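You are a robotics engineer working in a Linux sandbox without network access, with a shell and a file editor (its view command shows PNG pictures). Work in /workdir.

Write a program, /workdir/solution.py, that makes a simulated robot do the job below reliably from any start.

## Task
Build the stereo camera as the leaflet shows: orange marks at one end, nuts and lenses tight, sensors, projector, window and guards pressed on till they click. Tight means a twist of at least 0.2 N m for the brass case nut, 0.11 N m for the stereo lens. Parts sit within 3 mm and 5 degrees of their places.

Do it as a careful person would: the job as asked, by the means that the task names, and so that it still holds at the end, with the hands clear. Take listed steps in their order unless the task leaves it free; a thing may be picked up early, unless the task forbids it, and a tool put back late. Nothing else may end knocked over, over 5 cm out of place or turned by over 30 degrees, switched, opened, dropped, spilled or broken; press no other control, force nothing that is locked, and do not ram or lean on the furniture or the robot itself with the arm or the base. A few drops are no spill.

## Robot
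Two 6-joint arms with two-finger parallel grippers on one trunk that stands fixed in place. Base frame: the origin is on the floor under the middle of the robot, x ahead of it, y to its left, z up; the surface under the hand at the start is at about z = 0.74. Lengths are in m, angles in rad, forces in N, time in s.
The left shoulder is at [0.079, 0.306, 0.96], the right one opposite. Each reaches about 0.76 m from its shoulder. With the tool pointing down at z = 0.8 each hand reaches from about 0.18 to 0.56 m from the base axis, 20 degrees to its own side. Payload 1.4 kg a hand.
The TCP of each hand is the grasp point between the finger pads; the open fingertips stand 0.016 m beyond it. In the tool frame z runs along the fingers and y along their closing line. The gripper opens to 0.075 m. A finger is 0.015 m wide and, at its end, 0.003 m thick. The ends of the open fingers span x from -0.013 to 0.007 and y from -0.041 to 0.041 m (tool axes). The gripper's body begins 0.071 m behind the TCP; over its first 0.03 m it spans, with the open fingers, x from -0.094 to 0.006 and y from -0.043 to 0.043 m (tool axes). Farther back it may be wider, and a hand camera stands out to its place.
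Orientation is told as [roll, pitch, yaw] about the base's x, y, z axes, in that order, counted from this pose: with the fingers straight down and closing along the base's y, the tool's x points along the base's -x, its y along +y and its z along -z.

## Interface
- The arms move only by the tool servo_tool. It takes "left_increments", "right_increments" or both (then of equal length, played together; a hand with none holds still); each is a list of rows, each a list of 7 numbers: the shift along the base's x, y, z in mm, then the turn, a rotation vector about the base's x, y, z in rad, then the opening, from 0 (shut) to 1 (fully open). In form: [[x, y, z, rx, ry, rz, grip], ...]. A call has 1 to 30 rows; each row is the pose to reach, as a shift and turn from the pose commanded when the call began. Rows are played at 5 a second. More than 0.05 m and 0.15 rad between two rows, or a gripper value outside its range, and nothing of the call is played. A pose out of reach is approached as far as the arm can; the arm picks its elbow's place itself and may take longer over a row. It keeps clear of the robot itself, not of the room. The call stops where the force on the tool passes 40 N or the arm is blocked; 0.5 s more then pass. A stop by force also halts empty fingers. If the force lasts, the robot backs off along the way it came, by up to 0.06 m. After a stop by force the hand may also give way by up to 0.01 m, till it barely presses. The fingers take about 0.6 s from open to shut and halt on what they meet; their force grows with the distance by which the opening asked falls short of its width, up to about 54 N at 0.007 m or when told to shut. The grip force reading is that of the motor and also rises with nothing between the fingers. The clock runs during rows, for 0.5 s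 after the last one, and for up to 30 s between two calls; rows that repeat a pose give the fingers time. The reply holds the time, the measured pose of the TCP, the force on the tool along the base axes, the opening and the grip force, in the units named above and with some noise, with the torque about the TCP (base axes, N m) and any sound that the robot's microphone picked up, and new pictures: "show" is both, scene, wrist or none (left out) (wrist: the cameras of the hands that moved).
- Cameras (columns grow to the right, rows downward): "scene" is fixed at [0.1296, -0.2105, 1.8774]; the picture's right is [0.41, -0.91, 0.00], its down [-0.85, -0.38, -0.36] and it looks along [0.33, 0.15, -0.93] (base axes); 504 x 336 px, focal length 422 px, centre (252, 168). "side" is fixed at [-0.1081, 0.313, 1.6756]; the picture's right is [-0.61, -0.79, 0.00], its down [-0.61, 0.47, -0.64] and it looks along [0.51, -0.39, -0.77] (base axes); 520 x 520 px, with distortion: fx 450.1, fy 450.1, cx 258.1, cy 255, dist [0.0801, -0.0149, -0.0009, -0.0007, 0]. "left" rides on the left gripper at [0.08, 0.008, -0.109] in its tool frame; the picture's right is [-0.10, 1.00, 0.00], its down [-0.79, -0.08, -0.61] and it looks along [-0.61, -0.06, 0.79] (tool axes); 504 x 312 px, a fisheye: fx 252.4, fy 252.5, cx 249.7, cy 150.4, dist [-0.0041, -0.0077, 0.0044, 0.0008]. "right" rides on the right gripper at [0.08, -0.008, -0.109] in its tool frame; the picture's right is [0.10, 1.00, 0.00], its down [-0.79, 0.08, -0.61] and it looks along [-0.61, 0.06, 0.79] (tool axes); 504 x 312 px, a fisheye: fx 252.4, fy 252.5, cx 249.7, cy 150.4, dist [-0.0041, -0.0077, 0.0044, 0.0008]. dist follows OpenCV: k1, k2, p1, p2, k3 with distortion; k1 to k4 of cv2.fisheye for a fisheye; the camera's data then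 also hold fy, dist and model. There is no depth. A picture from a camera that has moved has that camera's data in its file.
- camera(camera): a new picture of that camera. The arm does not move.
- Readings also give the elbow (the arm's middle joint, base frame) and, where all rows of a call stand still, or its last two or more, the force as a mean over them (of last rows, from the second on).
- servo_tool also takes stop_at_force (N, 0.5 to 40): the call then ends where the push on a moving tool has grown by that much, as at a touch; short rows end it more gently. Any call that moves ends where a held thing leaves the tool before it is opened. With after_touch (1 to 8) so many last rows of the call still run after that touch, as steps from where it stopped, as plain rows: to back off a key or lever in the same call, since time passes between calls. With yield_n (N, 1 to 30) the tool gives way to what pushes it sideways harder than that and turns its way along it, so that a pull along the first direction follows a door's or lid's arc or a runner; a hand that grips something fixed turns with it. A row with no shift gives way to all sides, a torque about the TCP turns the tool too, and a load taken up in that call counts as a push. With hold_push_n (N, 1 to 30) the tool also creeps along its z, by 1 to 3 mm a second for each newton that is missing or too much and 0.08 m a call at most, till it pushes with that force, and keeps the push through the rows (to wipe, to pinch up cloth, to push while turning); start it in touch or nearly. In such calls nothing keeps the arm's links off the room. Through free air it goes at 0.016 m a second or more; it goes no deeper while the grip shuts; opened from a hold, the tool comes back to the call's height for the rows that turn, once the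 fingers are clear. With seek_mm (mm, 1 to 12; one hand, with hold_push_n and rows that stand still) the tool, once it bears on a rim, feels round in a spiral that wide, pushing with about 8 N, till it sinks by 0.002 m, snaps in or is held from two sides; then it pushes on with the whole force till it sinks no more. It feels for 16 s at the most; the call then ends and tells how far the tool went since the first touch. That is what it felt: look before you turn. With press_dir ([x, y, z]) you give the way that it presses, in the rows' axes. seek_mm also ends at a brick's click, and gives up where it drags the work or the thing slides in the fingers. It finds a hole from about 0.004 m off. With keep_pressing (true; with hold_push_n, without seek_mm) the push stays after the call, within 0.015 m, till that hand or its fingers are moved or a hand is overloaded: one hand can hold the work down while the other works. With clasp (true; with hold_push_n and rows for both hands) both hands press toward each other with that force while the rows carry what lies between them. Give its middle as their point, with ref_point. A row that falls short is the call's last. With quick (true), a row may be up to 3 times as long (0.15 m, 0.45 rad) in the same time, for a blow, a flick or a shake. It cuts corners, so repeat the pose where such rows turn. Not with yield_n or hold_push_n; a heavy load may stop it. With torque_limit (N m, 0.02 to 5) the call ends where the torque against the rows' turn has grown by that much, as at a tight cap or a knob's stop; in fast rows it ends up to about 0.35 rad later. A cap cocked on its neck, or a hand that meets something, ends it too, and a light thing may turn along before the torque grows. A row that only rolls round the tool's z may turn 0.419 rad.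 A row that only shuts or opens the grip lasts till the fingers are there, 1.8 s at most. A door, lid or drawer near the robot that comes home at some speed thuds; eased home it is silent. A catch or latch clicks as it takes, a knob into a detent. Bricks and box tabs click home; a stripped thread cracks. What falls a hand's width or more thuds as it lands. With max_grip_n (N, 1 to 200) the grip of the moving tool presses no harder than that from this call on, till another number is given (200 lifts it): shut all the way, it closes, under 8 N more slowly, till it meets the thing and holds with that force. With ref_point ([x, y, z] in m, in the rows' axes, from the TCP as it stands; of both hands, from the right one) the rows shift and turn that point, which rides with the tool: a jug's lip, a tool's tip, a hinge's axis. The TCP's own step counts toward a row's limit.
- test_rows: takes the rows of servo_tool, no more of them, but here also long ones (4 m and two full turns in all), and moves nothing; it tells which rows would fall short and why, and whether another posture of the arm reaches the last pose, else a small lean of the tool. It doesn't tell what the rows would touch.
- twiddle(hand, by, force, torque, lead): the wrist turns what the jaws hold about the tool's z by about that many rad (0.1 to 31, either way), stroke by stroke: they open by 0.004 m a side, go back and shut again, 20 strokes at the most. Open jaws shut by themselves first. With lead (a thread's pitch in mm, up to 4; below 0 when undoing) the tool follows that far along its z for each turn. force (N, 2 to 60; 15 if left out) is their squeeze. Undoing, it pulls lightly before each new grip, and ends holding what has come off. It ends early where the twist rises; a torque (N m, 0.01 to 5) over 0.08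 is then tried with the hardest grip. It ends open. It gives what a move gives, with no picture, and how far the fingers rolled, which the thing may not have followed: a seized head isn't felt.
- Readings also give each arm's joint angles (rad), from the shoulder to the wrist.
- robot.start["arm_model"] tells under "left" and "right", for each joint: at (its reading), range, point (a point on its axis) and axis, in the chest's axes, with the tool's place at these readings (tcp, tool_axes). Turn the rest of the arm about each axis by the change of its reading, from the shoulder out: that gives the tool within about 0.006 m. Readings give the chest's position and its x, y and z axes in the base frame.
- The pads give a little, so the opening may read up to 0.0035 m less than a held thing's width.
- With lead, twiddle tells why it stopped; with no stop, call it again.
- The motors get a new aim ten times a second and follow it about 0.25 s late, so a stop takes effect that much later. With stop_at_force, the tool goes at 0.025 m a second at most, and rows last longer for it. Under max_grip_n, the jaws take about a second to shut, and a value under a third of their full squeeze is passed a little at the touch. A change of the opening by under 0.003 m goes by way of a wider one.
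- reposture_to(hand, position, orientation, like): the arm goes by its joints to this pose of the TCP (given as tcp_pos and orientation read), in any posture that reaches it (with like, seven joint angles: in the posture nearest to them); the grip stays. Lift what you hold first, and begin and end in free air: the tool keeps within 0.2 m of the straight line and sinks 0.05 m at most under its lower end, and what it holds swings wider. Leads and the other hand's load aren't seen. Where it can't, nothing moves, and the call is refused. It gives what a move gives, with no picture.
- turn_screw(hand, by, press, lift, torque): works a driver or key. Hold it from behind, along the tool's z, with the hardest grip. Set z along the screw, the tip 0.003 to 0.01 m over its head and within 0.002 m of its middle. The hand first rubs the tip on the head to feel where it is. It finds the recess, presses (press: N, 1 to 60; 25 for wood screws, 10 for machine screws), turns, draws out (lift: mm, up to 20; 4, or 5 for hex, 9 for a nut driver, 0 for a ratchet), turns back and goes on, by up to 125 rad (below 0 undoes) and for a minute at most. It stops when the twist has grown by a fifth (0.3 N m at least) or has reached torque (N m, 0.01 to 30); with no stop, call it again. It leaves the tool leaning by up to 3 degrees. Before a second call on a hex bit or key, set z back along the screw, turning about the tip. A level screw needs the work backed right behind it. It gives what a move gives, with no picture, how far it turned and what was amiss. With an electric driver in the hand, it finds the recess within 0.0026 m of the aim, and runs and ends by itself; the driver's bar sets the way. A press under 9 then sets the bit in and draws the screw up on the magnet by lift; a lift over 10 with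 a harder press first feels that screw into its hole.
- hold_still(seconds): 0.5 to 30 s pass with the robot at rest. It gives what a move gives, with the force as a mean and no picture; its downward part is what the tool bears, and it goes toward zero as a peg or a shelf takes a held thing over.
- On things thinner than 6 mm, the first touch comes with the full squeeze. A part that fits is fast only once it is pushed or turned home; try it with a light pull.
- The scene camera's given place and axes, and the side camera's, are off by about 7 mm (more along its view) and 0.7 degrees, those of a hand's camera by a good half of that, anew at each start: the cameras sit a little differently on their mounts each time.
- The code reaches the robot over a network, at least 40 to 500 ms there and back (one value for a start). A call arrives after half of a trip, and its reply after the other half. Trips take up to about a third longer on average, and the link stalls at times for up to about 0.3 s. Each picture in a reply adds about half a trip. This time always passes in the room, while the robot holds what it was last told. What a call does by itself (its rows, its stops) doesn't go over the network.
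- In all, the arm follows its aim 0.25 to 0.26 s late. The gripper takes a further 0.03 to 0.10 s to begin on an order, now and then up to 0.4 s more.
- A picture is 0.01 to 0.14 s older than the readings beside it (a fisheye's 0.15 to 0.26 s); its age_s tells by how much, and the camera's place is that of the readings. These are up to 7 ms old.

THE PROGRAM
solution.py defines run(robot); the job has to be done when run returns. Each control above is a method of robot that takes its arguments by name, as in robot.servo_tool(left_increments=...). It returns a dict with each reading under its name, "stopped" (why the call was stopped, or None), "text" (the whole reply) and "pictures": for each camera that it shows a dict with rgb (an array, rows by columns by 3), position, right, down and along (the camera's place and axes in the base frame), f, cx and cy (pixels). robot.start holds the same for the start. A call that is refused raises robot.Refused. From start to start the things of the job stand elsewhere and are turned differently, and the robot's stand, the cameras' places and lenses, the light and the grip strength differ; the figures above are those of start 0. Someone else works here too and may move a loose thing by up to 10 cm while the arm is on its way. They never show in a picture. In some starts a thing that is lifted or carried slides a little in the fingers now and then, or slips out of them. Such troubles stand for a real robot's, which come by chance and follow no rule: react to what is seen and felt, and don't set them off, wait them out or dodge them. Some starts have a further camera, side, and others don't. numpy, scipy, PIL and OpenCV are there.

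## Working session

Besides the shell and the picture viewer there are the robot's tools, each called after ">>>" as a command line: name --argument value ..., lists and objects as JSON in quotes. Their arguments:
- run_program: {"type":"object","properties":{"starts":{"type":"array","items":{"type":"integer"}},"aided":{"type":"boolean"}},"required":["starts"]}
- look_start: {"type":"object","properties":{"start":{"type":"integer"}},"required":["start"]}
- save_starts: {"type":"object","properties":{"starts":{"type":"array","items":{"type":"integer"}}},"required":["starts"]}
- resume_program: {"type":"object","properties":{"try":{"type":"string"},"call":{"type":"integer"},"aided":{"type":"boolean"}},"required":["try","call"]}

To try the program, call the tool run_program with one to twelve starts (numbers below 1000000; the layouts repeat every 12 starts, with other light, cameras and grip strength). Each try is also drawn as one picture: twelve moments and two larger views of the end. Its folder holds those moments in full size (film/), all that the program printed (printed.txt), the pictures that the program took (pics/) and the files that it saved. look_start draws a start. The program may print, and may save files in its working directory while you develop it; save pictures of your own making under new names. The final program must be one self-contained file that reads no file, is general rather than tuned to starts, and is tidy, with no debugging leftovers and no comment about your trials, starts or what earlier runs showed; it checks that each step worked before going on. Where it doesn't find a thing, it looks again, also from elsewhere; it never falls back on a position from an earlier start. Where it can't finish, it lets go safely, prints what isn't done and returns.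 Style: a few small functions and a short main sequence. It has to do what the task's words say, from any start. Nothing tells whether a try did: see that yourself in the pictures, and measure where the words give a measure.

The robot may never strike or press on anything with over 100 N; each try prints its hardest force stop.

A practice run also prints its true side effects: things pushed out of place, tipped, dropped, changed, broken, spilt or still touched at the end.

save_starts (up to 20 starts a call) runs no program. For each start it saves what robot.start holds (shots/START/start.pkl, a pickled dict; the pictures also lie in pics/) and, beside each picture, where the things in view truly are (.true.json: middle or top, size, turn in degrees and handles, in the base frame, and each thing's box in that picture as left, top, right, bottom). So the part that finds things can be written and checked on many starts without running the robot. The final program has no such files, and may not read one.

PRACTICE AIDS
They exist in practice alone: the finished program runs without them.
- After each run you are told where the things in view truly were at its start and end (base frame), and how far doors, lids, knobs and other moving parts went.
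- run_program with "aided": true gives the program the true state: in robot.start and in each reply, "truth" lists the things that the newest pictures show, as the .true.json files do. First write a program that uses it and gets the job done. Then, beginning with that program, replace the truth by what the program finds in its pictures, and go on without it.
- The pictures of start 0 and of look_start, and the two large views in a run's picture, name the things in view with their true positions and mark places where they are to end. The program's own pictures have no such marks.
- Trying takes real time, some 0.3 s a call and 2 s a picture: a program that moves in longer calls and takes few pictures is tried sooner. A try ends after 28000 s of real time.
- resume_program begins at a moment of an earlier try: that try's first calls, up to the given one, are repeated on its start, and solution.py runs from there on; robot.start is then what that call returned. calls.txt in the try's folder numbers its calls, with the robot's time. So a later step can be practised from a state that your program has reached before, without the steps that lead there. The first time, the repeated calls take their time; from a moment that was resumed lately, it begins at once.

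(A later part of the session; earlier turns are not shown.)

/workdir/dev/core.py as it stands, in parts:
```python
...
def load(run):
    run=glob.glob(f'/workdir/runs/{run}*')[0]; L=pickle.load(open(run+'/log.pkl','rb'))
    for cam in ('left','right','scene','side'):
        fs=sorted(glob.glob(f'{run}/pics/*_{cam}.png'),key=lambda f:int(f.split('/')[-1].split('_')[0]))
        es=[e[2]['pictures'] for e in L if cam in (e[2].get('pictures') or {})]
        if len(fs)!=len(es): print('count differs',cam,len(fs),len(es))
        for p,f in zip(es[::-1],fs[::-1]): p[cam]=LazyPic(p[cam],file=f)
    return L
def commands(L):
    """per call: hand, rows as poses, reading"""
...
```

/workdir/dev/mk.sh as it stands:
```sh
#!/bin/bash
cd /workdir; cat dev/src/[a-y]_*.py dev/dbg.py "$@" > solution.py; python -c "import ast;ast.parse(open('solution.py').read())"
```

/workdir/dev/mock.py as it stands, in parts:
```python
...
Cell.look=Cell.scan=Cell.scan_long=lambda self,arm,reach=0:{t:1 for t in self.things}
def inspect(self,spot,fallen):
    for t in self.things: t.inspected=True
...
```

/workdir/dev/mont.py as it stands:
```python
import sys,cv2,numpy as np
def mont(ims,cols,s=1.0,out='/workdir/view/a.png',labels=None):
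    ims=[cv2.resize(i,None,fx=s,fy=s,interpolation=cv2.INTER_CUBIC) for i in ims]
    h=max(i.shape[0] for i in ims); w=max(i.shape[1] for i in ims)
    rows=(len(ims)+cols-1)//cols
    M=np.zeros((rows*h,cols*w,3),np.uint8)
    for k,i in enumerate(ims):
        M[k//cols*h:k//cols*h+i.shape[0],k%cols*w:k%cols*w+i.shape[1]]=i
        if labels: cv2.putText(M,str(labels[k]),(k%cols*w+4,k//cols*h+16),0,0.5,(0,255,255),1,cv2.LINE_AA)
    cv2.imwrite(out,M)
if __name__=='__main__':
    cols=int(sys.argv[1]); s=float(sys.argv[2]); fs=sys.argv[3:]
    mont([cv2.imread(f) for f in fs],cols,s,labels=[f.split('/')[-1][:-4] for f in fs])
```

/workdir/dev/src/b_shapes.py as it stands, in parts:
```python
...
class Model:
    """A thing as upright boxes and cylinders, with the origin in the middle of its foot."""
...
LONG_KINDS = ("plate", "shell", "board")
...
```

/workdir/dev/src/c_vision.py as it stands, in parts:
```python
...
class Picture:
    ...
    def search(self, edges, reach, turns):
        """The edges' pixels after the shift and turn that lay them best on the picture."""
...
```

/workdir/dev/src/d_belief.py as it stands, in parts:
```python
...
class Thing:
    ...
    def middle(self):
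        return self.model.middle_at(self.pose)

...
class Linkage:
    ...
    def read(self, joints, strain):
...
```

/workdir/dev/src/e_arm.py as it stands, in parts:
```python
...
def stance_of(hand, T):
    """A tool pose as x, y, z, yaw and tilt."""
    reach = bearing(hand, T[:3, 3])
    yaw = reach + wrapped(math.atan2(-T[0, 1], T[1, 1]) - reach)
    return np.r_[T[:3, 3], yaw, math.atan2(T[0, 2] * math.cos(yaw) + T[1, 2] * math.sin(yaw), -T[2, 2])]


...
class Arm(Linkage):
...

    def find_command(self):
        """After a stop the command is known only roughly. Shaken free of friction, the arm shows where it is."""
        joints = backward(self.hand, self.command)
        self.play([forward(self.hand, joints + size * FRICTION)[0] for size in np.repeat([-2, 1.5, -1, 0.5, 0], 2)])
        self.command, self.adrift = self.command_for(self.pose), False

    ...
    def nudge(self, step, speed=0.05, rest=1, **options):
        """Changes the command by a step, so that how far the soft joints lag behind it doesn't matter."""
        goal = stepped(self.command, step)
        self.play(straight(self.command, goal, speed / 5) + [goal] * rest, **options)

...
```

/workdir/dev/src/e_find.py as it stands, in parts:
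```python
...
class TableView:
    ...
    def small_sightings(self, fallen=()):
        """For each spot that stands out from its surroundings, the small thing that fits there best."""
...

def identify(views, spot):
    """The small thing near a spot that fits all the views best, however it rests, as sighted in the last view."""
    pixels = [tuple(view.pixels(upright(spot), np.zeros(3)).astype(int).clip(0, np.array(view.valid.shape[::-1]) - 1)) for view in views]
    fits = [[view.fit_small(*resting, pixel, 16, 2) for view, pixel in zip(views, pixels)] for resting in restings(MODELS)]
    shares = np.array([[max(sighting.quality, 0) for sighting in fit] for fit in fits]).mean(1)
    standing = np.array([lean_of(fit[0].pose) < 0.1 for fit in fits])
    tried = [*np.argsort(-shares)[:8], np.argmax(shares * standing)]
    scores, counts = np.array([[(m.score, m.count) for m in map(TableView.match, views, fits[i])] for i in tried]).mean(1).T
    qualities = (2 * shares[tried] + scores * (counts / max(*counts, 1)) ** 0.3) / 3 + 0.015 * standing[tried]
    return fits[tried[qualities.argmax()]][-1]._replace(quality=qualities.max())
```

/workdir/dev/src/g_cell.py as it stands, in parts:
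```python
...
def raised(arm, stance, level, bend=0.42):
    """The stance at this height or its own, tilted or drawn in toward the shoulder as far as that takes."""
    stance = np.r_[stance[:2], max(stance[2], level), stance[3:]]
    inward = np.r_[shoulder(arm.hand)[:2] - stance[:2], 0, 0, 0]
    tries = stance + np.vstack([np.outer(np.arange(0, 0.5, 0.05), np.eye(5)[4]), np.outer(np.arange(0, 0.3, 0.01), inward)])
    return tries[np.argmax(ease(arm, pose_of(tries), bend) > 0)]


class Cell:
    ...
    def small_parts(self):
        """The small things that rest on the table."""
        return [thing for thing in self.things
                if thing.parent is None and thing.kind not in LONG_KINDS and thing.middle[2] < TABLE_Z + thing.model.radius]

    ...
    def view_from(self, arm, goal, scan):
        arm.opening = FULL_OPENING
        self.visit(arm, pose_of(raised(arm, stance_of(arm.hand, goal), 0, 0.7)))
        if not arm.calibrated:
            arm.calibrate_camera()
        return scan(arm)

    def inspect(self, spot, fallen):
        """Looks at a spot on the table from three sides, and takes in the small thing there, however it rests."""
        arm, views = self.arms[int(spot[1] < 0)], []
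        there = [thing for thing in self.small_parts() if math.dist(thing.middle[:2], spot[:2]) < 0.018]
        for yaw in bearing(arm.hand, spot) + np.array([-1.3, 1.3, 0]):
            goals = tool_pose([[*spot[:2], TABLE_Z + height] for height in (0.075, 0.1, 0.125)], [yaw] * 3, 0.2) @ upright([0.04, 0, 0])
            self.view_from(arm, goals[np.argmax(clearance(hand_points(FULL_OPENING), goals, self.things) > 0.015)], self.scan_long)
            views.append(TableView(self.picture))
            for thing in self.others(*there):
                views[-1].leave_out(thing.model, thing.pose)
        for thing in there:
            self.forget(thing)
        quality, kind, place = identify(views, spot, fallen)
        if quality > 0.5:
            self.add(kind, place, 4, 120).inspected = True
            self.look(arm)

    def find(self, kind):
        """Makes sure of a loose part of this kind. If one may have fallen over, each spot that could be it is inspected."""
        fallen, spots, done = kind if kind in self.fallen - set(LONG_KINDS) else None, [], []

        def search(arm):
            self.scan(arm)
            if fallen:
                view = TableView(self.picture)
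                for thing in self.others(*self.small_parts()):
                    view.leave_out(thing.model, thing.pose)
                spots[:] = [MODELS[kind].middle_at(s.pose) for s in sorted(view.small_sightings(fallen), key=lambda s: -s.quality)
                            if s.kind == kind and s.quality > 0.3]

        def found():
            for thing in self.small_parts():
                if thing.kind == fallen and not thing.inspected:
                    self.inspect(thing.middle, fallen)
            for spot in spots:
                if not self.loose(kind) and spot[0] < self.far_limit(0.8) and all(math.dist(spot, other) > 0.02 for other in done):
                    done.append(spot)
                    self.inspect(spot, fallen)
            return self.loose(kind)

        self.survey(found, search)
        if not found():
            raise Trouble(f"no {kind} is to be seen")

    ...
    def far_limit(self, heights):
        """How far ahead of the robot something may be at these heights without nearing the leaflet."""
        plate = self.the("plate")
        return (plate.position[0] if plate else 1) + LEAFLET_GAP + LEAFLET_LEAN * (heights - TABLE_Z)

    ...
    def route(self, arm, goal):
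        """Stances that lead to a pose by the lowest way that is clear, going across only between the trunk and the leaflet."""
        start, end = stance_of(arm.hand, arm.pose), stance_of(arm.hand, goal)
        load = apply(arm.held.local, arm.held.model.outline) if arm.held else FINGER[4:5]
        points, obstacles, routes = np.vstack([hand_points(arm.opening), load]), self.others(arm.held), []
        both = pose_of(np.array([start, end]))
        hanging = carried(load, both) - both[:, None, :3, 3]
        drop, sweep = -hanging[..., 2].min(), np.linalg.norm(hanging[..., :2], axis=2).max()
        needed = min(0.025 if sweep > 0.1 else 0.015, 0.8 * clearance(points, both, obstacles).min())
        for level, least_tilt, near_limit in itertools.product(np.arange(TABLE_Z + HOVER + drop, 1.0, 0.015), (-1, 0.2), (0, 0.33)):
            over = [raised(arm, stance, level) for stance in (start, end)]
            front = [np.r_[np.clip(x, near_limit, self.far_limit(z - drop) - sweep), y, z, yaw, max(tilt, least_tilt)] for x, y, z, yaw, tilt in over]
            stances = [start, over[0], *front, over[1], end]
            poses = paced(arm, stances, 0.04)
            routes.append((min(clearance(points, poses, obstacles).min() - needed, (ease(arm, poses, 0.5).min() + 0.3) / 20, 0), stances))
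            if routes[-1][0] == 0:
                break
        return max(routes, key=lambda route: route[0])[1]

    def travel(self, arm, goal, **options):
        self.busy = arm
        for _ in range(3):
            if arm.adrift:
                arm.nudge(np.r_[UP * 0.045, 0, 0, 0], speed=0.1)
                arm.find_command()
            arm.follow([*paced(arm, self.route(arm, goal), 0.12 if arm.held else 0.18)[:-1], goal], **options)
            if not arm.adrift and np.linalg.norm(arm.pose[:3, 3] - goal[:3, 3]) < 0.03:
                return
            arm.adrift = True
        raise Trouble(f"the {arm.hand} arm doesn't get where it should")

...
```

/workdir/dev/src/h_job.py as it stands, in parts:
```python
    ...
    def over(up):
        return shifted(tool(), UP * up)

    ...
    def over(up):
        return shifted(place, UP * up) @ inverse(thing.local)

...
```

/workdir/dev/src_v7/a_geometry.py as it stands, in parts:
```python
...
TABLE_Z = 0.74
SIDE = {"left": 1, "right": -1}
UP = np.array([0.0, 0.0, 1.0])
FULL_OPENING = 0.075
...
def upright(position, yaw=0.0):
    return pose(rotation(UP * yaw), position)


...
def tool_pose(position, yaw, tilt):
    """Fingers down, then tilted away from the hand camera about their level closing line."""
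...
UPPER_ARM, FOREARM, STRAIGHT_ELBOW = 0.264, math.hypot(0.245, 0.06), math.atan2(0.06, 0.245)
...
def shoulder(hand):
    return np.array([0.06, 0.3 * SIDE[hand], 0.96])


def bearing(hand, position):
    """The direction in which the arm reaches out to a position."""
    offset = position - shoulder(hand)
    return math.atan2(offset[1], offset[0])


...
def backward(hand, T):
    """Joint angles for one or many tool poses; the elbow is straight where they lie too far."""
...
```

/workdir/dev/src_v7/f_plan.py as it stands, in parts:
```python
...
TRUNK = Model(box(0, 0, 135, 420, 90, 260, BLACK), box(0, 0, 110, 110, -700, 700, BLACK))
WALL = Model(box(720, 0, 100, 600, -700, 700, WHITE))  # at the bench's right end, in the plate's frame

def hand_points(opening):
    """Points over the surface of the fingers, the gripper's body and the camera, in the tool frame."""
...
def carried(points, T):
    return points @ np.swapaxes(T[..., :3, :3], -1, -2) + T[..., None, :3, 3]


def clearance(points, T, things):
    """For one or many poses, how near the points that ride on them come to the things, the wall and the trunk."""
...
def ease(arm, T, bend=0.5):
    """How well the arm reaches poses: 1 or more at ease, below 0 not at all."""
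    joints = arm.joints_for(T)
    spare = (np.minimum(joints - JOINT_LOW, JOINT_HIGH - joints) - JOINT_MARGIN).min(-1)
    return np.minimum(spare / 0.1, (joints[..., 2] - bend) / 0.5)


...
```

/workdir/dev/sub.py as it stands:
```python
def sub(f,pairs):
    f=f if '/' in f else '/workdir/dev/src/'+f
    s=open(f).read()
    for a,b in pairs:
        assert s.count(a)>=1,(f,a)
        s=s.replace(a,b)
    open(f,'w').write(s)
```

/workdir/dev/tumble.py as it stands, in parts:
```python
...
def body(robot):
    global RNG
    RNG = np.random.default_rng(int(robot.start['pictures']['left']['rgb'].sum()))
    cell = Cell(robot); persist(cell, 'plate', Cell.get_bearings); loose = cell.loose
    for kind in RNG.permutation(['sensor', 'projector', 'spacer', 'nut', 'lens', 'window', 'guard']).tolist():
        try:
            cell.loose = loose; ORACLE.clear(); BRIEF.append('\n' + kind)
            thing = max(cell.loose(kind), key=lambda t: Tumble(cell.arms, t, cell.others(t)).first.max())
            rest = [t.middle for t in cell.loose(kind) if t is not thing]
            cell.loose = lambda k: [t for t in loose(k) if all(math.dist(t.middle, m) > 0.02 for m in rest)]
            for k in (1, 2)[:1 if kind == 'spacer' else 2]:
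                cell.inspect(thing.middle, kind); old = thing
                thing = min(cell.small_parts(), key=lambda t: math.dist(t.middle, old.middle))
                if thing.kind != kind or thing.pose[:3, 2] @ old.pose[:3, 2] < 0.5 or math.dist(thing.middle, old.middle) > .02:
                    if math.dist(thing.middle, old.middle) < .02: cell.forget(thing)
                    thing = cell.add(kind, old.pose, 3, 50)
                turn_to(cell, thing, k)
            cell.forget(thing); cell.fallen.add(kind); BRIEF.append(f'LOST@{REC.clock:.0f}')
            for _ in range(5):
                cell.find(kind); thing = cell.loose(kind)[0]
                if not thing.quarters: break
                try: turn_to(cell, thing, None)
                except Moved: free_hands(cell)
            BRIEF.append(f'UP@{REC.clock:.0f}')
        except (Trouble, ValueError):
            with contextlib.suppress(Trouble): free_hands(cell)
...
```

```bash
cd /workdir; grep -c "body" runs/01[6-9]*/log.txt runs/02*/log.txt | grep -v ":0"; grep -h "body" runs/02*/log.txt | cut -c1-200 | head -8; cat dev/core.py | head -40; cat dev/calls.py
```

```text
runs/018_start62/log.txt:7
runs/021_start74/log.txt:2
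runs/021_start82/log.txt:4
runs/025_start86/log.txt:1
runs/027_start100/log.txt:9
runs/028_start120/log.txt:11
runs/028_start121/log.txt:3
runs/028_start122/log.txt:28
runs/028_start124/log.txt:14
#249 564s    !! None left hand out of reach, approached as far as the arm can: row 26 (row 26: the arm would meet the robot's body; short by 0.008 m and 0.0 rad)
#350 808s    !! None right hand out of reach, approached as far as the arm can: row 26 (row 26: the arm would meet the robot's body; short by 0.006 m and 0.0 rad)
#502 1183s    !! None right hand out of reach, approached as far as the arm can: row 3 (row 3: the arm would meet the robot's body; short by 0.003 m and 0.0 rad)
#503 1184s    !! None right hand out of reach, approached as far as the arm can: row 1 (row 1: the arm would meet the robot's body; short by 0.01 m and 0.0 rad)
#504 1185s    !! None right hand out of reach, approached as far as the arm can: row 1 (row 1: the arm would meet the robot's body; short by 0.003 m and 0.035 rad)
#505 1186s    !! None right hand out of reach, approached as far as the arm can: row 1 (row 1: the arm would meet the robot's body; short by 0.004 m and 0.035 rad)
#276 704s    !! None right hand out of reach, approached as far as the arm can: row 25 (row 25: the arm would meet the robot's body; short by 0.008 m and 0.0 rad)
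#442 1366s    !! None right hand out of reach, approached as far as the arm can: row 2 (row 2: the arm would meet the robot's body; short by 0.013 m and 0.0 rad)
import glob
for _f in sorted(glob.glob('/workdir/dev/src/[a-y]_*.py')): exec(compile(open(_f).read(),_f,'exec'))
import pickle,sys
sys.path.insert(0,'/workdir/dev')
from mont import mont
np.set_printoptions(precision=2,suppress=True,linewidth=200)
def draw(pic,ms,s=2):
    im=cv2.resize(pic.rgb[...,::-1].copy(),None,fx=s,fy=s,interpolation=cv2.INTER_CUBIC)
    for m in ms:
        if not hasattr(m,'pixels'): continue
        for u,g in zip(m.pixels,m.agrees): cv2.circle(im,tuple(((u+.5)*s*16-8).round().astype(int)),12,(0,255,0) if g else (0,0,255),-1,cv2.LINE_AA,4)
    c,_=cv2.findContours(cv2.resize(pic.hidden,None,fx=s,fy=s),cv2.RETR_LIST,cv2.CHAIN_APPROX_NONE);cv2.drawContours(im,c,-1,(255,128,0),1)
    return im
def Tof(o,h): return pose(Rotation.from_euler('xyz',o[h+'_orientation']).as_matrix()@TOOL_DOWN,o[h+'_tcp_pos'])
def camT(p):
    U,_,V=np.linalg.svd(np.array([p['right'],p['down'],p['along']],float).T);return pose(U@V,p['position'])
def truthT(t): return upright([*t['centre'][:2],t['foot_top_z'][0]],math.radians(t['yaw']))
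class LazyPic(dict):
    def __missing__(s,k):
        if k=='rgb': return cv2.imread(s['file'])[...,::-1].copy()
        raise KeyError(k)
def load(run):
    run=glob.glob(f'/workdir/runs/{run}*')[0]; L=pickle.load(open(run+'/log.pkl','rb'))
    for cam in ('left','right','scene','side'):
        fs=sorted(glob.glob(f'{run}/pics/*_{cam}.png'),key=lambda f:int(f.split('/')[-1].split('_')[0]))
        es=[e[2]['pictures'] for e in L if cam in (e[2].get('pictures') or {})]
        if len(fs)!=len(es): print('count differs',cam,len(fs),len(es))
        for p,f in zip(es[::-1],fs[::-1]): p[cam]=LazyPic(p[cam],file=f)
    return L
def commands(L):
    """per call: hand, rows as poses, reading"""
    C={h:read_pose(L[0][2],h) for h in SIDE};out={}
    for i,(n,k,o,notes) in enumerate(L):
        if n!='servo_tool': continue
        h='left' if 'left_increments' in k else 'right'
        Ts=[stepped(C[h],np.array(r[:6])*[MM,MM,MM,1,1,1]) for r in k[h+'_increments']]
        out[i]=(h,[C[h]]+Ts,read_pose(o,h))
        C[h]=read_pose(o,h) if o['stopped'] or 'out of reach' in o['text'] else Ts[-1]
    return out
import sys,pickle,glob,numpy as np
np.set_printoptions(precision=2,suppress=True,linewidth=200)
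L=pickle.load(open(glob.glob(f'/workdir/runs/{sys.argv[1]}*')[0]+'/log.pkl','rb'))
for i in range(int(sys.argv[2]),min(len(L),int(sys.argv[3]))):
    n,k,o,notes=L[i]
    h='left' if 'left_increments' in k else 'right'
    if n!='servo_tool': print(i,n,k);continue
    r=np.array(k[h+'_increments'])
    print(i,h[0],len(r),r[-1].round(2),{a:b for a,b in k.items() if 'incr' not in a and a!='show'},np.array(o[h+'_tcp_pos'])*1000,'F',o[h+'_wrist_force'],'M',o[h+'_wrist_torque'],'w',round(o[h+'_gripper_width']*1000,1),'g',o[h+'_grasp_force'],o.get('heard') or '',(o['stopped'] or '')[:60], *(['J',o[h+'_joint angles']] if len(sys.argv)>4 else []))
```

```bash
cd /workdir; cat > dev/t57.py <<'E'
exec(open('/workdir/dev/core.py').read())
import re
def joints_xyz(h,T):
    j=backward(h,T);sw,lift,el=j[:3]
    out=0.02+UPPER_ARM*np.sin(lift)+FOREARM*np.sin(lift+el-STRAIGHT_ELBOW)
    up=UPPER_ARM*np.cos(lift)+FOREARM*np.cos(lift+el-STRAIGHT_ELBOW)
    a=-SIDE[h]*sw
    return shoulder(h)+[out*np.cos(a),out*np.sin(a),up],j
bad=[];good=[]
for f in sorted(glob.glob('runs/01[6-9]*/log.pkl')+glob.glob('runs/02*/log.pkl')):
    L=pickle.load(open(f,'rb'))
    for i,(h,Ts,R) in commands(L).items():
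        t=L[i][2]['text'];m=re.search(r"row (\d+): the arm would meet",t)
        if m:
            r=int(m.group(1));p,j=joints_xyz(h,Ts[r]);bad.append((f[5:17],i,h,r,p*[1,SIDE[h],1],stance_of(h,Ts[r]),j))
        elif 'out of reach' not in t:
            for T in Ts[1::3]:
                if T[0,3]<0.36 and T[1,3]*SIDE[h]<0.25:
                    p,j=joints_xyz(h,T);good.append((*p*[1,SIDE[h],1],*stance_of(h,T)*[1,SIDE[h],1,SIDE[h],1]))
np.set_printoptions(precision=3)
last=None
for b in bad:
    if b[3]>1 and (last is None or (b[0],b[1]-1)!=last): print(b[0],b[1],b[2][0],b[3],b[4],b[5]*[1,SIDE[b[2]],1,SIDE[b[2]],1])
    last=b[0],b[1]
good=np.array(good)
for y in np.arange(-0.1,0.3,0.025):
    g=good[(good[:,1]>y)&(good[:,1]<=y+0.025)]
    if len(g): print(round(y,3),len(g),g[g[:,0].argmin()])
E
timeout 500 python dev/t57.py
```

```text
018_start62/ 292 r 26 [0.203 0.023 1.059] [ 0.218 -0.018  0.819 -1.278  0.361]
018_start62/ 298 r 2 [0.198 0.021 1.005] [ 0.217 -0.02   0.765 -1.162  0.367]
018_start62/ 319 r 25 [0.201 0.023 1.059] [ 0.218 -0.017  0.818 -1.199  0.36 ]
021_start74/ 249 l 26 [0.206 0.138 1.059] [ 0.218  0.107  0.816 -1.253  0.337]
021_start74/ 350 r 26 [0.204 0.022 1.059] [ 0.218 -0.017  0.818 -1.324  0.357]
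021_start82/ 502 r 3 [0.228 0.414 1.016] [0.264 0.455 0.778 0.93  0.419]
025_start86/ 276 r 25 [0.202 0.022 1.059] [ 0.218 -0.017  0.818 -1.208  0.358]
027_start100 442 r 2 [0.206 0.269 1.027] [ 0.319  0.246  0.811 -0.056  0.668]
028_start120 363 l 13 [0.21  0.262 1.062] [ 0.222  0.251  0.818 -0.004  0.229]
028_start122 98 r 13 [0.205 0.053 1.062] [0.195 0.053 0.816 0.39  0.202]
028_start122 101 r 3 [0.205 0.053 1.065] [0.193 0.053 0.819 0.387 0.195]
028_start122 104 r 3 [0.206 0.048 1.067] [0.195 0.048 0.821 0.389 0.198]
028_start122 193 l 28 [0.204 0.03  1.063] [0.19  0.033 0.817 0.33  0.191]
028_start122 196 l 3 [0.204 0.031 1.064] [0.191 0.034 0.818 0.334 0.194]
028_start122 199 l 3 [0.203 0.03  1.069] [0.19  0.032 0.823 0.33  0.19 ]
028_start122 207 r 9 [0.191 0.355 1.039] [0.257 0.438 0.821 1.127 0.704]
028_start122 253 l 3 [0.224 0.162 1.072] [ 0.215  0.185  0.827 -1.895  0.155]
028_start122 256 l 3 [0.213 0.169 1.087] [ 0.207  0.19   0.842 -1.986  0.167]
028_start122 259 l 2 [0.209 0.169 1.112] [ 0.206  0.188  0.867 -2.005  0.168]
028_start122 298 l 4 [0.211 0.078 1.063] [0.195 0.082 0.818 0.453 0.19 ]
028_start122 301 l 3 [0.205 0.081 1.062] [0.19  0.084 0.817 0.446 0.188]
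028_start122 304 l 3 [0.205 0.081 1.067] [0.192 0.083 0.822 0.447 0.194]
028_start122 387 l 28 [0.218 0.332 1.062] [ 0.194  0.34   0.817 -1.243  0.175]
028_start122 390 l 3 [0.227 0.332 1.072] [ 0.206  0.341  0.827 -1.243  0.174]
028_start122 393 l 2 [0.228 0.332 1.099] [ 0.206  0.341  0.854 -1.238  0.172]
028_start124 24 r 13 [0.181 0.238 1.023] [0.316 0.24  0.824 0.364 0.854]
028_start124 226 r 20 [ 0.201 -0.05   1.027] [ 0.3   -0.157  0.834 -0.511  0.87 ]
028_start124 229 r 2 [ 0.197 -0.05   1.046] [ 0.295 -0.157  0.852 -0.51   0.864]
028_start124 232 r 4 [ 0.192 -0.049  1.037] [ 0.29  -0.157  0.844 -0.515  0.874]
-0.1 108 [ 0.263 -0.085  1.047  0.302  0.003  0.827 -2.155 -0.285]
-0.075 167 [ 0.199 -0.051  1.095  0.296 -0.151  0.897 -0.501  0.847]
-0.05 201 [ 0.192 -0.05   1.095  0.288 -0.152  0.897 -0.508  0.849]
-0.025 122 [ 0.25  -0.001  1.012  0.33  -0.13   0.821 -0.993  0.851]
-0.0 255 [ 0.199  0.022  1.059  0.215 -0.014  0.818 -1.175  0.344]
0.025 188 [0.202 0.03  1.124 0.188 0.038 0.879 0.329 0.196]
0.05 218 [ 0.203  0.065  1.192  0.22   0.038  0.95  -0.977  0.309]
0.075 222 [ 0.203  0.097  0.981  0.338  0.144  0.808 -2.797 -0.697]
0.1 210 [ 0.182  0.107  1.024  0.303  0.169  0.845 -2.662 -0.652]
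0.125 349 [ 0.176  0.135  1.017  0.323  0.16   0.849 -2.86  -0.718]
0.15 360 [ 0.209  0.172  1.169  0.213  0.182  0.923 -2.005  0.191]
0.175 393 [ 0.205  0.193  0.956  0.327  0.104  0.763 -0.521  0.843]
0.2 270 [ 0.198  0.205  1.011  0.342  0.138  0.826 -0.388  0.895]
0.225 350 [0.184 0.236 1.076 0.314 0.242 0.873 0.367 0.836]
0.25 104 [0.19  0.258 0.96  0.335 0.249 0.764 0.168 0.841]
0.275 58 [ 0.198  0.275  1.013  0.33   0.199  0.825 -0.656  0.898]
```

```bash
cd /workdir; cat > /tmp/e.py <<'E'
exec(open('dev/sub.py').read())
sub('e_arm.py',[('''    def find_command(self):
        """After a stop the command is known only roughly. Shaken free of friction, the arm shows where it is."""
        joints''','''    def recover(self):
        """Lifts the hand after a stop. The command is then known only roughly; shaken free of friction, the arm shows it."""
        self.nudge(np.r_[UP * 0.045, 0, 0, 0], speed=0.1)
        if "robot's body" in self.reply["text"]:
            self.nudge(np.r_[0.04, 0, 0.03, 0, 0, 0], speed=0.1)
        joints''')])
sub('f_plan.py',[('''    return np.minimum(spare / 0.1, (joints[..., 2] - bend) / 0.5)
''','''    swing, lift, elbow = np.moveaxis(joints[..., :3], -1, 0)
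    wrist_x = 0.06 + (0.02 + UPPER_ARM * np.sin(lift) + FOREARM * np.sin(lift + elbow - STRAIGHT_ELBOW)) * np.cos(swing)
    return np.min([spare / 0.1, (elbow - bend) / 0.5, (wrist_x - NEAREST_WRIST) / 0.04], 0)
'''),
('''WALL = Model(''','''NEAREST_WRIST = 0.19  # with its wrist any farther back, an arm meets the robot's body
WALL = Model(''')])
sub('g_cell.py',[('''                arm.nudge(np.r_[UP * 0.045, 0, 0, 0], speed=0.1)
                arm.find_command()
''','''                arm.recover()
'''),
('''            stances = [start, over[0], *front, over[1], end]
''','''            stances = [start, over[0], *(raised(arm, stance, 0) for stance in np.linspace(*front, 7)), over[1], end]
'''),
('''    def inspect(self, spot, fallen):
        """Looks at a spot on the table from three sides, and takes in the small thing there, however it rests."""
        arm, views = self.arms[int(spot[1] < 0)], []
        there = [thing for thing in self.small_parts() if math.dist(thing.middle[:2], spot[:2]) < 0.018]
        for yaw in bearing(arm.hand, spot) + np.array([-1.3, 1.3, 0]):
            goals = tool_pose([[*spot[:2], TABLE_Z + height] for height in (0.075, 0.1, 0.125)], [yaw] * 3, 0.2) @ upright([0.04, 0, 0])
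            self.view_from(arm, goals[np.argmax(clearance(hand_points(FULL_OPENING), goals, self.things) > 0.015)], self.scan_long)
''','''    def vantages(self, arm, spot):
        """Three poses from which a hand sees a spot on the table, as near and as far apart as there is room for, and their cost."""
        turns, heights, tilts = np.array(list(itertools.product(np.arange(-1.4, 1.5, 0.2), (0.075, 0.1, 0.125), (0.2, 0.5)))).T
        poses = tool_pose(np.r_[spot[:2], TABLE_Z] + np.outer(heights, UP), bearing(arm.hand, spot) + turns, tilts) @ upright([0.04, 0, 0])
        points = hand_points(FULL_OPENING)
        x, _, z = carried(points, poses).T
        free = (ease(arm, poses, 0.6) > 0.5) & (clearance(points, poses, self.things) > 0.018) & (x < self.far_limit(z)).all(0)
        costs = np.abs(turns - np.c_[[-1.4, 1.4, 0]]) + 8 * heights + 0.3 * tilts + 100 * ~free
        return costs.min(1).sum() + 0.1 * (arm is not self.busy), arm, poses[costs.argmin(1)]

    def inspect(self, spot):
        """Looks at a spot on the table from three sides, and takes in the small thing there, however it rests."""
        cost, arm, poses = min((self.vantages(arm, spot) for arm in self.arms), key=lambda choice: choice[0])
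        if cost > 100:
            return
        there, views = [thing for thing in self.small_parts() if math.dist(thing.middle[:2], spot[:2]) < 0.018], []
        for goal in poses:
            self.view_from(arm, goal, self.scan_long)
'''),
('''identify(views, spot, fallen)
        if quality > 0.5:''','''identify(views, spot)
        if quality > 0.3:'''),
('''        fallen, spots, done = kind if kind in self.fallen - set(LONG_KINDS) else None, [], []
''','''        fallen, spots, done = kind in self.fallen - set(LONG_KINDS), [], []
'''),
('view.small_sightings(fallen)','view.small_sightings([kind])'),
('''                if thing.kind == fallen and not thing.inspected:
                    self.inspect(thing.middle, fallen)''','''                if fallen and thing.kind == kind and not thing.inspected:
                    self.inspect(thing.middle)'''),
('self.inspect(spot, fallen)','self.inspect(spot)'),
])
sub('dev/mock.py',[('def inspect(self,spot,fallen):','def inspect(self,spot):')])
sub('dev/tumble.py',[('cell.inspect(thing.middle, kind)','cell.inspect(thing.middle)')])
E
python /tmp/e.py; (OMP_NUM_THREADS=1 timeout 560 python dev/mock.py 0 1 2 3 4 5 > /tmp/m1.txt 2>&1 &  OMP_NUM_THREADS=1 timeout 560 python dev/mock.py 6 7 8 9 10 11 > /tmp/m2.txt 2>&1; wait); cat /tmp/m1.txt /tmp/m2.txt | cut -c1-420
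```

```text
0 15 <238 src1.0 v0.86> boa:l1.0>(0.39,0.10,15) boa:r0.9 sen:r0.8 sen:r0.6 pro:r0.8{ [24. 29.] [116.  29.]} spa:l0.9 spa:r0.9 <670 src0.7 v0.69> she:r0.7>(0.55,-0.44,90) she:r0.8 nut:l0.8[r150] nut:l0.4[r165] len:r0.9[r165] len:r0.9[r165] win:r0.8 gua:r0.9 gua:r0.9
    clock 1027 calls 453 pics 229 cpu 22 clip (np.float64(0.0), 'guard', ['travel', 'park', 'run']) worst (np.float64(0.0022), 'sensor', ['set_opening', 'place_part', 'persist'], 'board', np.float64(0.05), np.int64(0), 3, array([ 0.47, -0.18,  0.78,  0.  ,  0.63]), array([ 0.47, -0.18,  0.78,  0.  ,  0.63]), np.float64(0.032))
1 15 boa:l0.9 sen:l0.8 sen:l0.8 pro:l0.8{ [-106.   22.] [-14.  22.]} spa:l0.9 spa:l0.9 she:r0.8 nut:l0.8[l165] nut:l0.8[r140] len:l0.9[l165] len:r0.9[l130] win:l0.8 gua:l0.8 gua:r0.9
    clock 954 calls 424 pics 215 cpu 14 clip (np.float64(0.0), 'guard', ['travel', 'park', 'run']) worst (np.float64(0.001), 'projector', ['set_opening', 'place_part', 'persist'], 'board', np.float64(0.05), np.int64(0), 3, array([ 0.52,  0.08,  0.78, -0.25,  0.38]), array([ 0.52,  0.08,  0.78, -0.25,  0.38]), np.float64(0.0311))
2 15 boa:r0.9 sen:r0.8 sen:r0.8 pro:l0.8{ [-96.  29.] [-4. 29.]} spa:l0.9 spa:r0.9 she:r0.9 nut:l0.8[l165] nut:r0.8[r165] len:r0.9[r165] len:r0.9[r165] win:r0.8 gua:r0.9 gua:r0.9
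    clock 955 calls 423 pics 215 cpu 18 clip (np.float64(0.0), 'guard', ['travel', 'park', 'run']) worst (np.float64(0.0016), 'projector', ['set_opening', 'place_part', 'persist'], 'board', np.float64(0.05), np.int64(0), 3, array([ 0.42, -0.12,  0.78, -0.07,  0.51]), array([ 0.42, -0.12,  0.78, -0.07,  0.51]), np.float64(0.0311))
3 15 <522 src1.0 v0.85> boa:l0.9>(0.53,0.36,-105) boa:l0.9 sen:l0.8 sen:r0.8 pro:l0.8{ [-106.   22.] [-14.  22.]} spa:l0.9 spa:r0.9 <798 src0.7 v0.67> she:r0.7>(0.55,-0.36,90) she:r0.9 nut:l0.8[l165] nut:r0.8[r165] len:r0.9[l165] len:r0.9[r165] win:l0.8 gua:r0.9 gua:r0.9
    clock 1032 calls 454 pics 229 cpu 24 clip (np.float64(0.0), 'guard', ['travel', 'park', 'run']) worst (np.float64(0.001), 'projector', ['set_opening', 'place_part', 'persist'], 'board', np.float64(0.05), np.int64(0), 3, array([ 0.47, -0.02,  0.78, -0.25,  0.38]), array([ 0.47, -0.02,  0.78, -0.25,  0.38]), np.float64(0.0311))
4 15 <176 src0.9 v0.82> boa:l0.8>(0.50,0.23,0) boa:l0.9 sen:l0.8 sen:l0.8 pro:l0.8{ [-96.  29.] [-4. 29.]} spa:l0.9 spa:l0.9 <1060 src1.0 v0.84> she:r1.0>(0.40,0.13,60) she:l0.8 nut:l0.8[l165] nut:l0.8[r150] len:l0.9[l150] len:r0.9[r140] win:l0.8 gua:r0.9 gua:r0.9
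    clock 1028 calls 453 pics 229 cpu 23 clip (np.float64(0.0), 'guard', ['travel', 'park', 'run']) worst (np.float64(0.0016), 'projector', ['set_opening', 'place_part', 'persist'], 'board', np.float64(0.05), np.int64(0), 3, array([ 0.52,  0.03,  0.78, -0.07,  0.51]), array([ 0.52,  0.03,  0.78, -0.07,  0.51]), np.float64(0.0311))
5 15 <280 src1.0 v0.86> boa:l0.9>(0.48,0.47,-165) boa:l0.9 sen:l0.8 sen:l0.8 pro:l0.8{ [-96.  29.] [-4. 29.]} spa:l0.9 spa:r0.9 <664 src0.7 v0.69> she:r0.7>(0.56,-0.29,105) she:r0.8 nut:l0.8[l165] nut:l0.8[r150] len:r0.9[l150] len:r0.9[r140] win:l0.8 gua:r0.9 gua:r0.9
    clock 1022 calls 450 pics 229 cpu 21 clip (np.float64(0.0), 'guard', ['travel', 'park', 'run']) worst (np.float64(0.0016), 'projector', ['set_opening', 'place_part', 'persist'], 'board', np.float64(0.05), np.int64(0), 3, array([ 0.52,  0.03,  0.78, -0.07,  0.51]), array([ 0.52,  0.03,  0.78, -0.07,  0.51]), np.float64(0.0311))
6 15 boa:l0.9 sen:l0.8 sen:l0.7 pro:l0.6{ [-96.  36.] [-4. 36.]} spa:l0.9 spa:l0.8 <1190 src0.7 v0.70> she:r0.7>(0.56,-0.34,105) she:r0.8 nut:l0.8[l150] nut:r0.8[r165] len:r0.9[l140] len:r0.9[r150] win:r0.8 gua:r0.9 gua:r0.9
    clock 975 calls 433 pics 222 cpu 19 clip (np.float64(0.0), 'guard', ['travel', 'park', 'run']) worst (np.float64(0.0015), 'projector', ['set_opening', 'place_part', 'persist'], 'board', np.float64(0.05), np.int64(0), 3, array([ 0.52, -0.02,  0.78, -0.07,  0.63]), array([ 0.52, -0.02,  0.78, -0.07,  0.63]), np.float64(0.0311))
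7 15 <180 src0.1 v0.08> boa:l0.1 sen:l0.8 sen:l0.7 <486 src1.0 v0.28> pro:l0.3{ [-76.  36.] [16. 36.]} spa:l0.9 spa:r0.9 <770 src0.6 v0.39> she:r0.6>(0.47,-0.03,-90) she:l0.4 nut:l0.8[l140] nut:l0.8[r120] len:l0.9[l120] len:r0.9[r110] win:l0.8 gua:r0.8 gua:r0.9
    clock 989 calls 438 pics 222 cpu 22 clip (np.float64(0.0), 'guard', ['travel', 'park', 'run']) worst (np.float64(0.001), 'projector', ['set_opening', 'place_part', 'persist'], 'board', np.float64(0.05), np.int64(0), 3, array([0.57, 0.03, 0.78, 0.28, 0.63]), array([0.57, 0.03, 0.78, 0.28, 0.63]), np.float64(0.0311))
8 15 <346 src1.0 v0.85> boa:l0.9>(0.41,0.18,-15) boa:r0.8 sen:r0.8 sen:r0.8 pro:l0.5{ [-96.  43.] [-4. 43.]} spa:l0.9 spa:r0.8 she:r0.9 nut:l0.8[r150] nut:l0.4[r165] len:r0.9[r165] len:r0.9[r165] win:r0.8 gua:r0.9 gua:r0.9
    clock 993 calls 438 pics 222 cpu 18 clip (np.float64(0.0), 'guard', ['travel', 'park', 'run']) worst (np.float64(0.0012), 'projector', ['set_opening', 'place_part', 'persist'], 'board', np.float64(0.05), np.int64(0), 3, array([ 0.47, -0.12,  0.78, -0.07,  0.75]), array([ 0.47, -0.12,  0.78, -0.07,  0.75]), np.float64(0.0311))
9 15 boa:l0.8 sen:r0.8 sen:r0.8 pro:l0.5{ [-96.  43.] [-4. 43.]} spa:r0.9 spa:l0.5 <812 src0.7 v0.70> she:r0.7>(0.49,-0.42,-120) she:r0.9 nut:l0.8[r150] nut:r0.8[r165] len:r0.9[r165] len:r0.9[r165] win:r0.8 gua:r0.9 gua:r0.9
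    clock 987 calls 436 pics 222 cpu 21 clip (np.float64(0.0), 'guard', ['travel', 'park', 'run']) worst (np.float64(0.0012), 'projector', ['set_opening', 'place_part', 'persist'], 'board', np.float64(0.05), np.int64(0), 3, array([ 0.47, -0.12,  0.78, -0.07,  0.75]), array([ 0.47, -0.12,  0.78, -0.07,  0.75]), np.float64(0.0311))
10 15 <218 src1.0 v0.85> boa:l0.9>(0.45,0.23,165) boa:l0.8 sen:l0.8 sen:l0.7 pro:l0.8{ [-96.  29.] [-4. 29.]} spa:r0.9 spa:r0.9 <1128 src0.7 v0.70> she:r0.7>(0.55,-0.39,-90) she:r0.9 nut:l0.8[l165] nut:l0.8[r165] len:r0.9[r150] len:r0.9[r165] win:r0.8 gua:r0.9 gua:r0.9
    clock 1016 calls 448 pics 229 cpu 24 clip (np.float64(0.0), 'guard', ['travel', 'park', 'run']) worst (np.float64(0.0016), 'projector', ['set_opening', 'place_part', 'persist'], 'board', np.float64(0.05), np.int64(0), 3, array([ 0.47, -0.07,  0.78, -0.07,  0.51]), array([ 0.47, -0.07,  0.78, -0.07,  0.51]), np.float64(0.0311))
11 15 <322 src0.9 v0.86> boa:l0.9>(0.48,0.49,-165) boa:l0.9 sen:l0.8 sen:l0.8 pro:l0.8{ [-96.  29.] [-4. 29.]} spa:l0.9 spa:l0.9 <910 src0.7 v0.62> she:r0.6>(0.44,-0.15,150) she:r0.8 nut:l0.8[l165] nut:l0.8[r150] len:r0.9[l150] len:r0.9[r140] win:r0.8 gua:r0.9 gua:r0.9
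    clock 1004 calls 448 pics 229 cpu 21 clip (np.float64(0.0), 'guard', ['travel', 'park', 'run']) worst (np.float64(0.0016), 'projector', ['set_opening', 'place_part', 'persist'], 'board', np.float64(0.05), np.int64(0), 3, array([ 0.52,  0.03,  0.78, -0.07,  0.51]), array([ 0.52,  0.03,  0.78, -0.07,  0.51]), np.float64(0.0311))
```

```bash
cd /workdir; dev/mk.sh dev/tumble.py; (OMP_NUM_THREADS=1 timeout 1500 python dev/mock.py 100 101 102 103 104 105 106 107 108 109 110 111 > /tmp/m3.txt 2>&1 &)
```

```text
(no output)
```

>>> run_program --starts '[132,133,134,139]' --aided true

```text
start 132: the program ran to its end; ended at 1480 s after 411 calls; force stops 0; side effects: none; picture: runs/029_start132/film.png
truly, at the start (base frame, m): main circuit board middle [0.634, 0.242, 0.749], turned -1.0 degrees; white spacer middle [0.34, -0.154, 0.75], turned 134.0 degrees; white spacer middle [0.417, 0.153, 0.75], turned -113.0 degrees; camera shell middle [0.618, -0.437, 0.759], turned 75.0 degrees; image sensor middle [0.411, 0.037, 0.748], turned 41.0 degrees; image sensor middle [0.554, 0.083, 0.748], turned -38.0 degrees; pattern projector middle [0.341, 0.195, 0.75], turned 105.0 degrees; projector window middle [0.402, -0.128, 0.748], turned 25.0 degrees; brass case nut middle [0.341, 0.033, 0.747], turned 69.0 degrees; stereo lens middle [0.367, -0.316, 0.76], turned -112.0 degrees; lens guard middle [0.475, -0.303, 0.764], turned 128.0 degrees; brass case nut middle [0.463, 0.311, 0.747], turned -45.0 degrees; stereo lens middle [0.341, -0.409, 0.76], turned -41.0 degrees; lens guard middle [0.461, -0.445, 0.764], turned 92.0 degrees; camera back plate middle [0.475, -0.12, 0.773], turned -90.0 degrees
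truly, at the end (base frame, m): 
found@165s all 
window (i win86) win:r >/ (i win/86 off0) win:l >// LOST@286 (i win//93 off0) win:r >/ (i win/89 off1) (i pro94) win:r > (i win86 off0) UP@472 
sensor (i sen87) sen:l >/ (i win/54 none off15) <#161 the fingers didn't close on the sensor> 
spacer (i spa73) spa:r >/ LOST@624 (i spa76) (i spa77) (i spa34 none) UP@736 
projector (i pro94) pro:l >/ (i pro/88 off0) pro:r >// LOST@864 (i pro//90 off0) pro:l >/ (i pro/87 off1) pro:r > (i pro94 off0) UP@1048 
guard (i gua79) gua:r >/ (i gua/62 off0) <#318 no way> 
nut (i nut73) nut:l >/ (i nut/82 off1) <#343 no way> 
lens (i len91) len:r >/ (i len/86 off0) len:r >// LOST@1342 (i len90) (i win75) (i sen//93) (i len/55) <#411 the left arm doesn't get where it should> | 1480s, wall 1105, cpu 232

start 133: the program ran to its end; ended at 1435 s after 401 calls; force stops 0; side effects: none; picture: runs/029_start133/film.png
truly, at the start (base frame, m): main circuit board middle [0.639, 0.336, 0.749], turned -90.0 degrees; white spacer middle [0.412, 0.359, 0.75], turned -33.0 degrees; white spacer middle [0.566, 0.374, 0.75], turned 35.0 degrees; camera shell middle [0.665, -0.266, 0.759], turned 174.0 degrees; image sensor middle [0.403, 0.229, 0.748], turned -143.0 degrees; image sensor middle [0.409, 0.42, 0.748], turned -122.0 degrees; pattern projector middle [0.515, 0.467, 0.75], turned -67.0 degrees; projector window middle [0.377, -0.128, 0.748], turned -16.0 degrees; brass case nut middle [0.458, 0.337, 0.747], turned -83.0 degrees; stereo lens middle [0.389, -0.204, 0.76], turned 120.0 degrees; lens guard middle [0.513, -0.18, 0.764], turned 81.0 degrees; brass case nut middle [0.342, 0.459, 0.747], turned -96.0 degrees; stereo lens middle [0.352, -0.378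, 0.76], turned 114.0 degrees; lens guard middle [0.465, -0.35, 0.764], turned -87.0 degrees; camera back plate middle [0.525, 0.08, 0.773], turned -90.0 degrees
truly, at the end (base frame, m): main circuit board middle [0.639, 0.336, 0.749], turned -90.0 degrees; white spacer middle [0.412, 0.359, 0.75], turned -33.0 degrees; white spacer middle [0.348, -0.096, 0.75], turned 98.0 degrees; camera shell middle [0.665, -0.266, 0.759], turned 174.0 degrees; image sensor middle [0.354, 0.35, 0.748], turned 180.0 degrees; image sensor middle [0.409, 0.42, 0.748], turned -122.0 degrees; pattern projector middle [0.55, 0.498, 0.755], turned 149.0 degrees; projector window middle [0.302, -0.251, 0.754], turned -121.0 degrees; brass case nut middle [0.458, 0.337, 0.747], turned -83.0 degrees; stereo lens middle [0.389, -0.204, 0.76], turned 120.0 degrees; lens guard middle [0.513, -0.18, 0.764], turned 81.0 degrees; brass case nut middle [0.352, 0.454, 0.752], turned 61.0 degrees; stereo lens middle [0.342, -0.347, 0.759], turned 140.0 degrees; lens guard middle [0.464, -0.35, 0.764], turned -87.0 degrees; camera back plate middle [0.525, 0.08, 0.773], turned -90.0 degrees
found@104s all 
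nut (i nut91) nut:l >/ (i nut/82 off1) <#45 no way> 
spacer (i spa74) spa:l >/ LOST@238 (i spa70) (i gua/9 none) (i spa15 WRONG nut0) (i spa71) (i spa/46 off165) spa:l >/ (i spa/49 off180) spa:l >/ (i spa/40 off0) spa:r > (i spa70 off0) UP@550 
sensor (i sen88) sen:l >/ (i sen/92 off0) sen:l >// LOST@666 (i sen87) (i len/56 none) (i len/57 none) (i len/60 none) (i len/57 none) (i sen/58 none) <#224 the fingers didn't close on the sensor> 
lens (i len90) len:r >/ (i len/87 off1) len:r >// LOST@966 (i len78) (i len/56 none) <#282 the fingers didn't close on the lens> 
guard (i gua77) #289!stopped in row 3 (right hand):/None #293!stopped in row 3 (right hand):/None <#296 the fingers don't get round the guard> 
projector #299!stopped in row 4 (right hand):/None (i pro93) pro:l >/ (i pro/88 off1) <#325 no way> 
window (i win//76 WRONG win0) win:l >/ (i win/90 off2) win:r >// LOST@1330 (i win//93 off0) win:r >/ (i win/87 off0) <#401 the fingers don't get round the window> | 1434s, wall 1086, cpu 234

start 134: the program ran to its end; ended at 1040 s after 300 calls; force stops 0; side effects: none; picture: runs/029_start134/film.png
truly, at the start (base frame, m): main circuit board middle [0.53, 0.014, 0.749], turned -88.0 degrees; white spacer middle [0.492, -0.148, 0.75], turned 49.0 degrees; white spacer middle [0.323, -0.032, 0.75], turned 9.0 degrees; camera shell middle [0.516, -0.408, 0.759], turned 63.0 degrees; image sensor middle [0.299, 0.037, 0.748], turned -78.0 degrees; image sensor middle [0.366, 0.131, 0.748], turned -13.0 degrees; pattern projector middle [0.37, 0.278, 0.75], turned 87.0 degrees; projector window middle [0.356, -0.359, 0.748], turned -89.0 degrees; brass case nut middle [0.217, 0.027, 0.747], turned 3.0 degrees; stereo lens middle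 [0.264, -0.452, 0.76], turned 134.0 degrees; lens guard middle [0.369, -0.433, 0.764], turned -58.0 degrees; brass case nut middle [0.219, 0.089, 0.747], turned 2.0 degrees; stereo lens middle [0.292, -0.548, 0.76], turned 68.0 degrees; lens guard middle [0.359, -0.539, 0.764], turned 82.0 degrees; camera back plate middle [0.425, -0.12, 0.773], turned -90.0 degrees
truly, at the end (base frame, m): main circuit board middle [0.53, 0.014, 0.749], turned -88.0 degrees; white spacer middle [0.492, -0.148, 0.75], turned 49.0 degrees; white spacer middle [0.348, -0.002, 0.75], turned 132.0 degrees; camera shell middle [0.516, -0.408, 0.759], turned 63.0 degrees; image sensor middle [0.299, 0.037, 0.748], turned -78.0 degrees; image sensor middle [0.338, 0.142, 0.754], turned -128.0 degrees; pattern projector middle [0.204, 0.245, 0.754], turned -120.0 degrees; projector window middle [0.396, -0.344, 0.754], turned 91.0 degrees; brass case nut middle [0.217, 0.027, 0.747], turned 3.0 degrees; stereo lens middle [0.264, -0.452, 0.76], turned 134.0 degrees; lens guard middle [0.445, -0.346, 0.761], turned 151.0 degrees; brass case nut middle [0.219, 0.089, 0.747], turned 2.0 degrees; stereo lens middle [0.299, -0.352, 0.755], turned -150.0 degrees; lens guard middle [0.359, -0.539, 0.764], turned 82.0 degrees; camera back plate middle [0.425, -0.12, 0.773], turned -90.0 degrees; leaflet middle [0.73, -0.095, 0.873], turned -85.0 degrees
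found@153s all 
window (i win88) win:r >/ (i win/85 off0) <#59 no way> 
lens (i len92) len:r >/ (i len/86 off1) <#84 no way> 
spacer (i spa70) spa:l >/ LOST@393 (i spa72) (i spa70) (i spa/47 off180) spa:r >/ (i spa/57 off180) spa:l > (i spa69 off0) UP@627 
nut <#177 the right arm doesn't get where it should> 
sensor (i sen88) sen:l >/ (i sen/90 off0) <#202 no way> 
projector (i pro92) pro:l >/ (i pro/88 off1) pro:r >// LOST@863 (i pro//92 off0) pro:l >/ <#273 the right arm doesn't get where it should> 
guard (i gua81) gua:r >/ (i gua/58 off1) <#300 no way> | 1040s, wall 761, cpu 151

start 139: the program ran to its end; ended at 1507 s after 440 calls; force stops 1, the hardest at 40 N; side effects: none; picture: runs/029_start139/film.png
truly, at the start (base frame, m): main circuit board middle [0.691, 0.04, 0.749], turned -104.0 degrees; white spacer middle [0.385, 0.367, 0.75], turned -57.0 degrees; white spacer middle [0.425, 0.143, 0.75], turned 144.0 degrees; camera shell middle [0.712, -0.324, 0.759], turned -82.0 degrees; image sensor middle [0.544, 0.205, 0.748], turned -127.0 degrees; image sensor middle [0.554, 0.34, 0.748], turned -131.0 degrees; pattern projector middle [0.504, 0.286, 0.75], turned 74.0 degrees; projector window middle [0.379, -0.06, 0.748], turned -11.0 degrees; brass case nut middle [0.413, 0.308, 0.747], turned -98.0 degrees; stereo lens middle [0.491, -0.204, 0.76], turned -171.0 degrees; lens guard middle [0.593, -0.261, 0.764], turned 129.0 degrees; brass case nut middle [0.535, 0.482, 0.747], turned 10.0 degrees; stereo lens middle [0.418, -0.227, 0.76], turned -24.0 degrees; lens guard middle [0.473, -0.321, 0.764], turned -97.0 degrees
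truly, at the end (base frame, m): main circuit board middle [0.691, 0.04, 0.749], turned -104.0 degrees; white spacer middle [0.401, 0.349, 0.75], turned -88.0 degrees; white spacer middle [0.425, 0.143, 0.75], turned 144.0 degrees; camera shell middle [0.712, -0.324, 0.759], turned -82.0 degrees; image sensor middle [0.544, 0.205, 0.748], turned -127.0 degrees; image sensor middle [0.397, 0.4, 0.748], turned 90.0 degrees; pattern projector middle [0.507, 0.306, 0.755], turned -149.0 degrees; projector window middle [0.4, 0.294, 0.748], turned 89.0 degrees; brass case nut middle [0.398, 0.001, 0.747], turned -151.0 degrees; stereo lens middle [0.451, -0.219, 0.755], turned -151.0 degrees; lens guard middle [0.593, -0.261, 0.764], turned 129.0 degrees; brass case nut middle [0.535, 0.482, 0.747], turned 10.0 degrees; stereo lens middle [0.409, -0.253, 0.755], turned 2.0 degrees; lens guard middle [0.449, -0.298, 0.761], turned -89.0 degrees; camera back plate middle [0.575, 0.03, 0.773], turned -90.0 degrees
found@134s all 
nut (i nut68) nut:l >/ (i nut/80 off1) nut:l >// LOST@251 (i nut91) (i nut//78 off0) nut:l >/ (i nut/81 off2) nut:r > (i nut90 off0) UP@427 
window (i win87) win:l >/ (i win/92 off0) #154!stopped in row 3 (right hand):/None win:r >// LOST@566 (i win//94 off0) win:r >/ (i win/75 off0) win:l > (i win76 off0) UP@710 
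guard (i gua83) gua:r >/ (i gua/60 off0) <#239 no way> 
spacer (i spa73) spa:l >/ LOST@853 (i spa71) (i len/35 none) (i spa63) (i spa/41 off0) spa:l > (i spa73 off0) UP@1026 
projector (i pro91) pro:l >/ (i pro/86 off0) <#323 no way> 
sensor (i sen84) sen:l >/ (i sen/91 off1) sen:l >// LOST@1223 (i sen86) (i sen86) (i spa/11 none) (i sen//94 off0) sen:l >/ (i sen/92 off1) sen:l > (i sen88 off0) UP@1425 
lens (i len84) len:r >/ (i len/84 off1) <#440 no way> | 1507s, wall 1166, cpu 243
```

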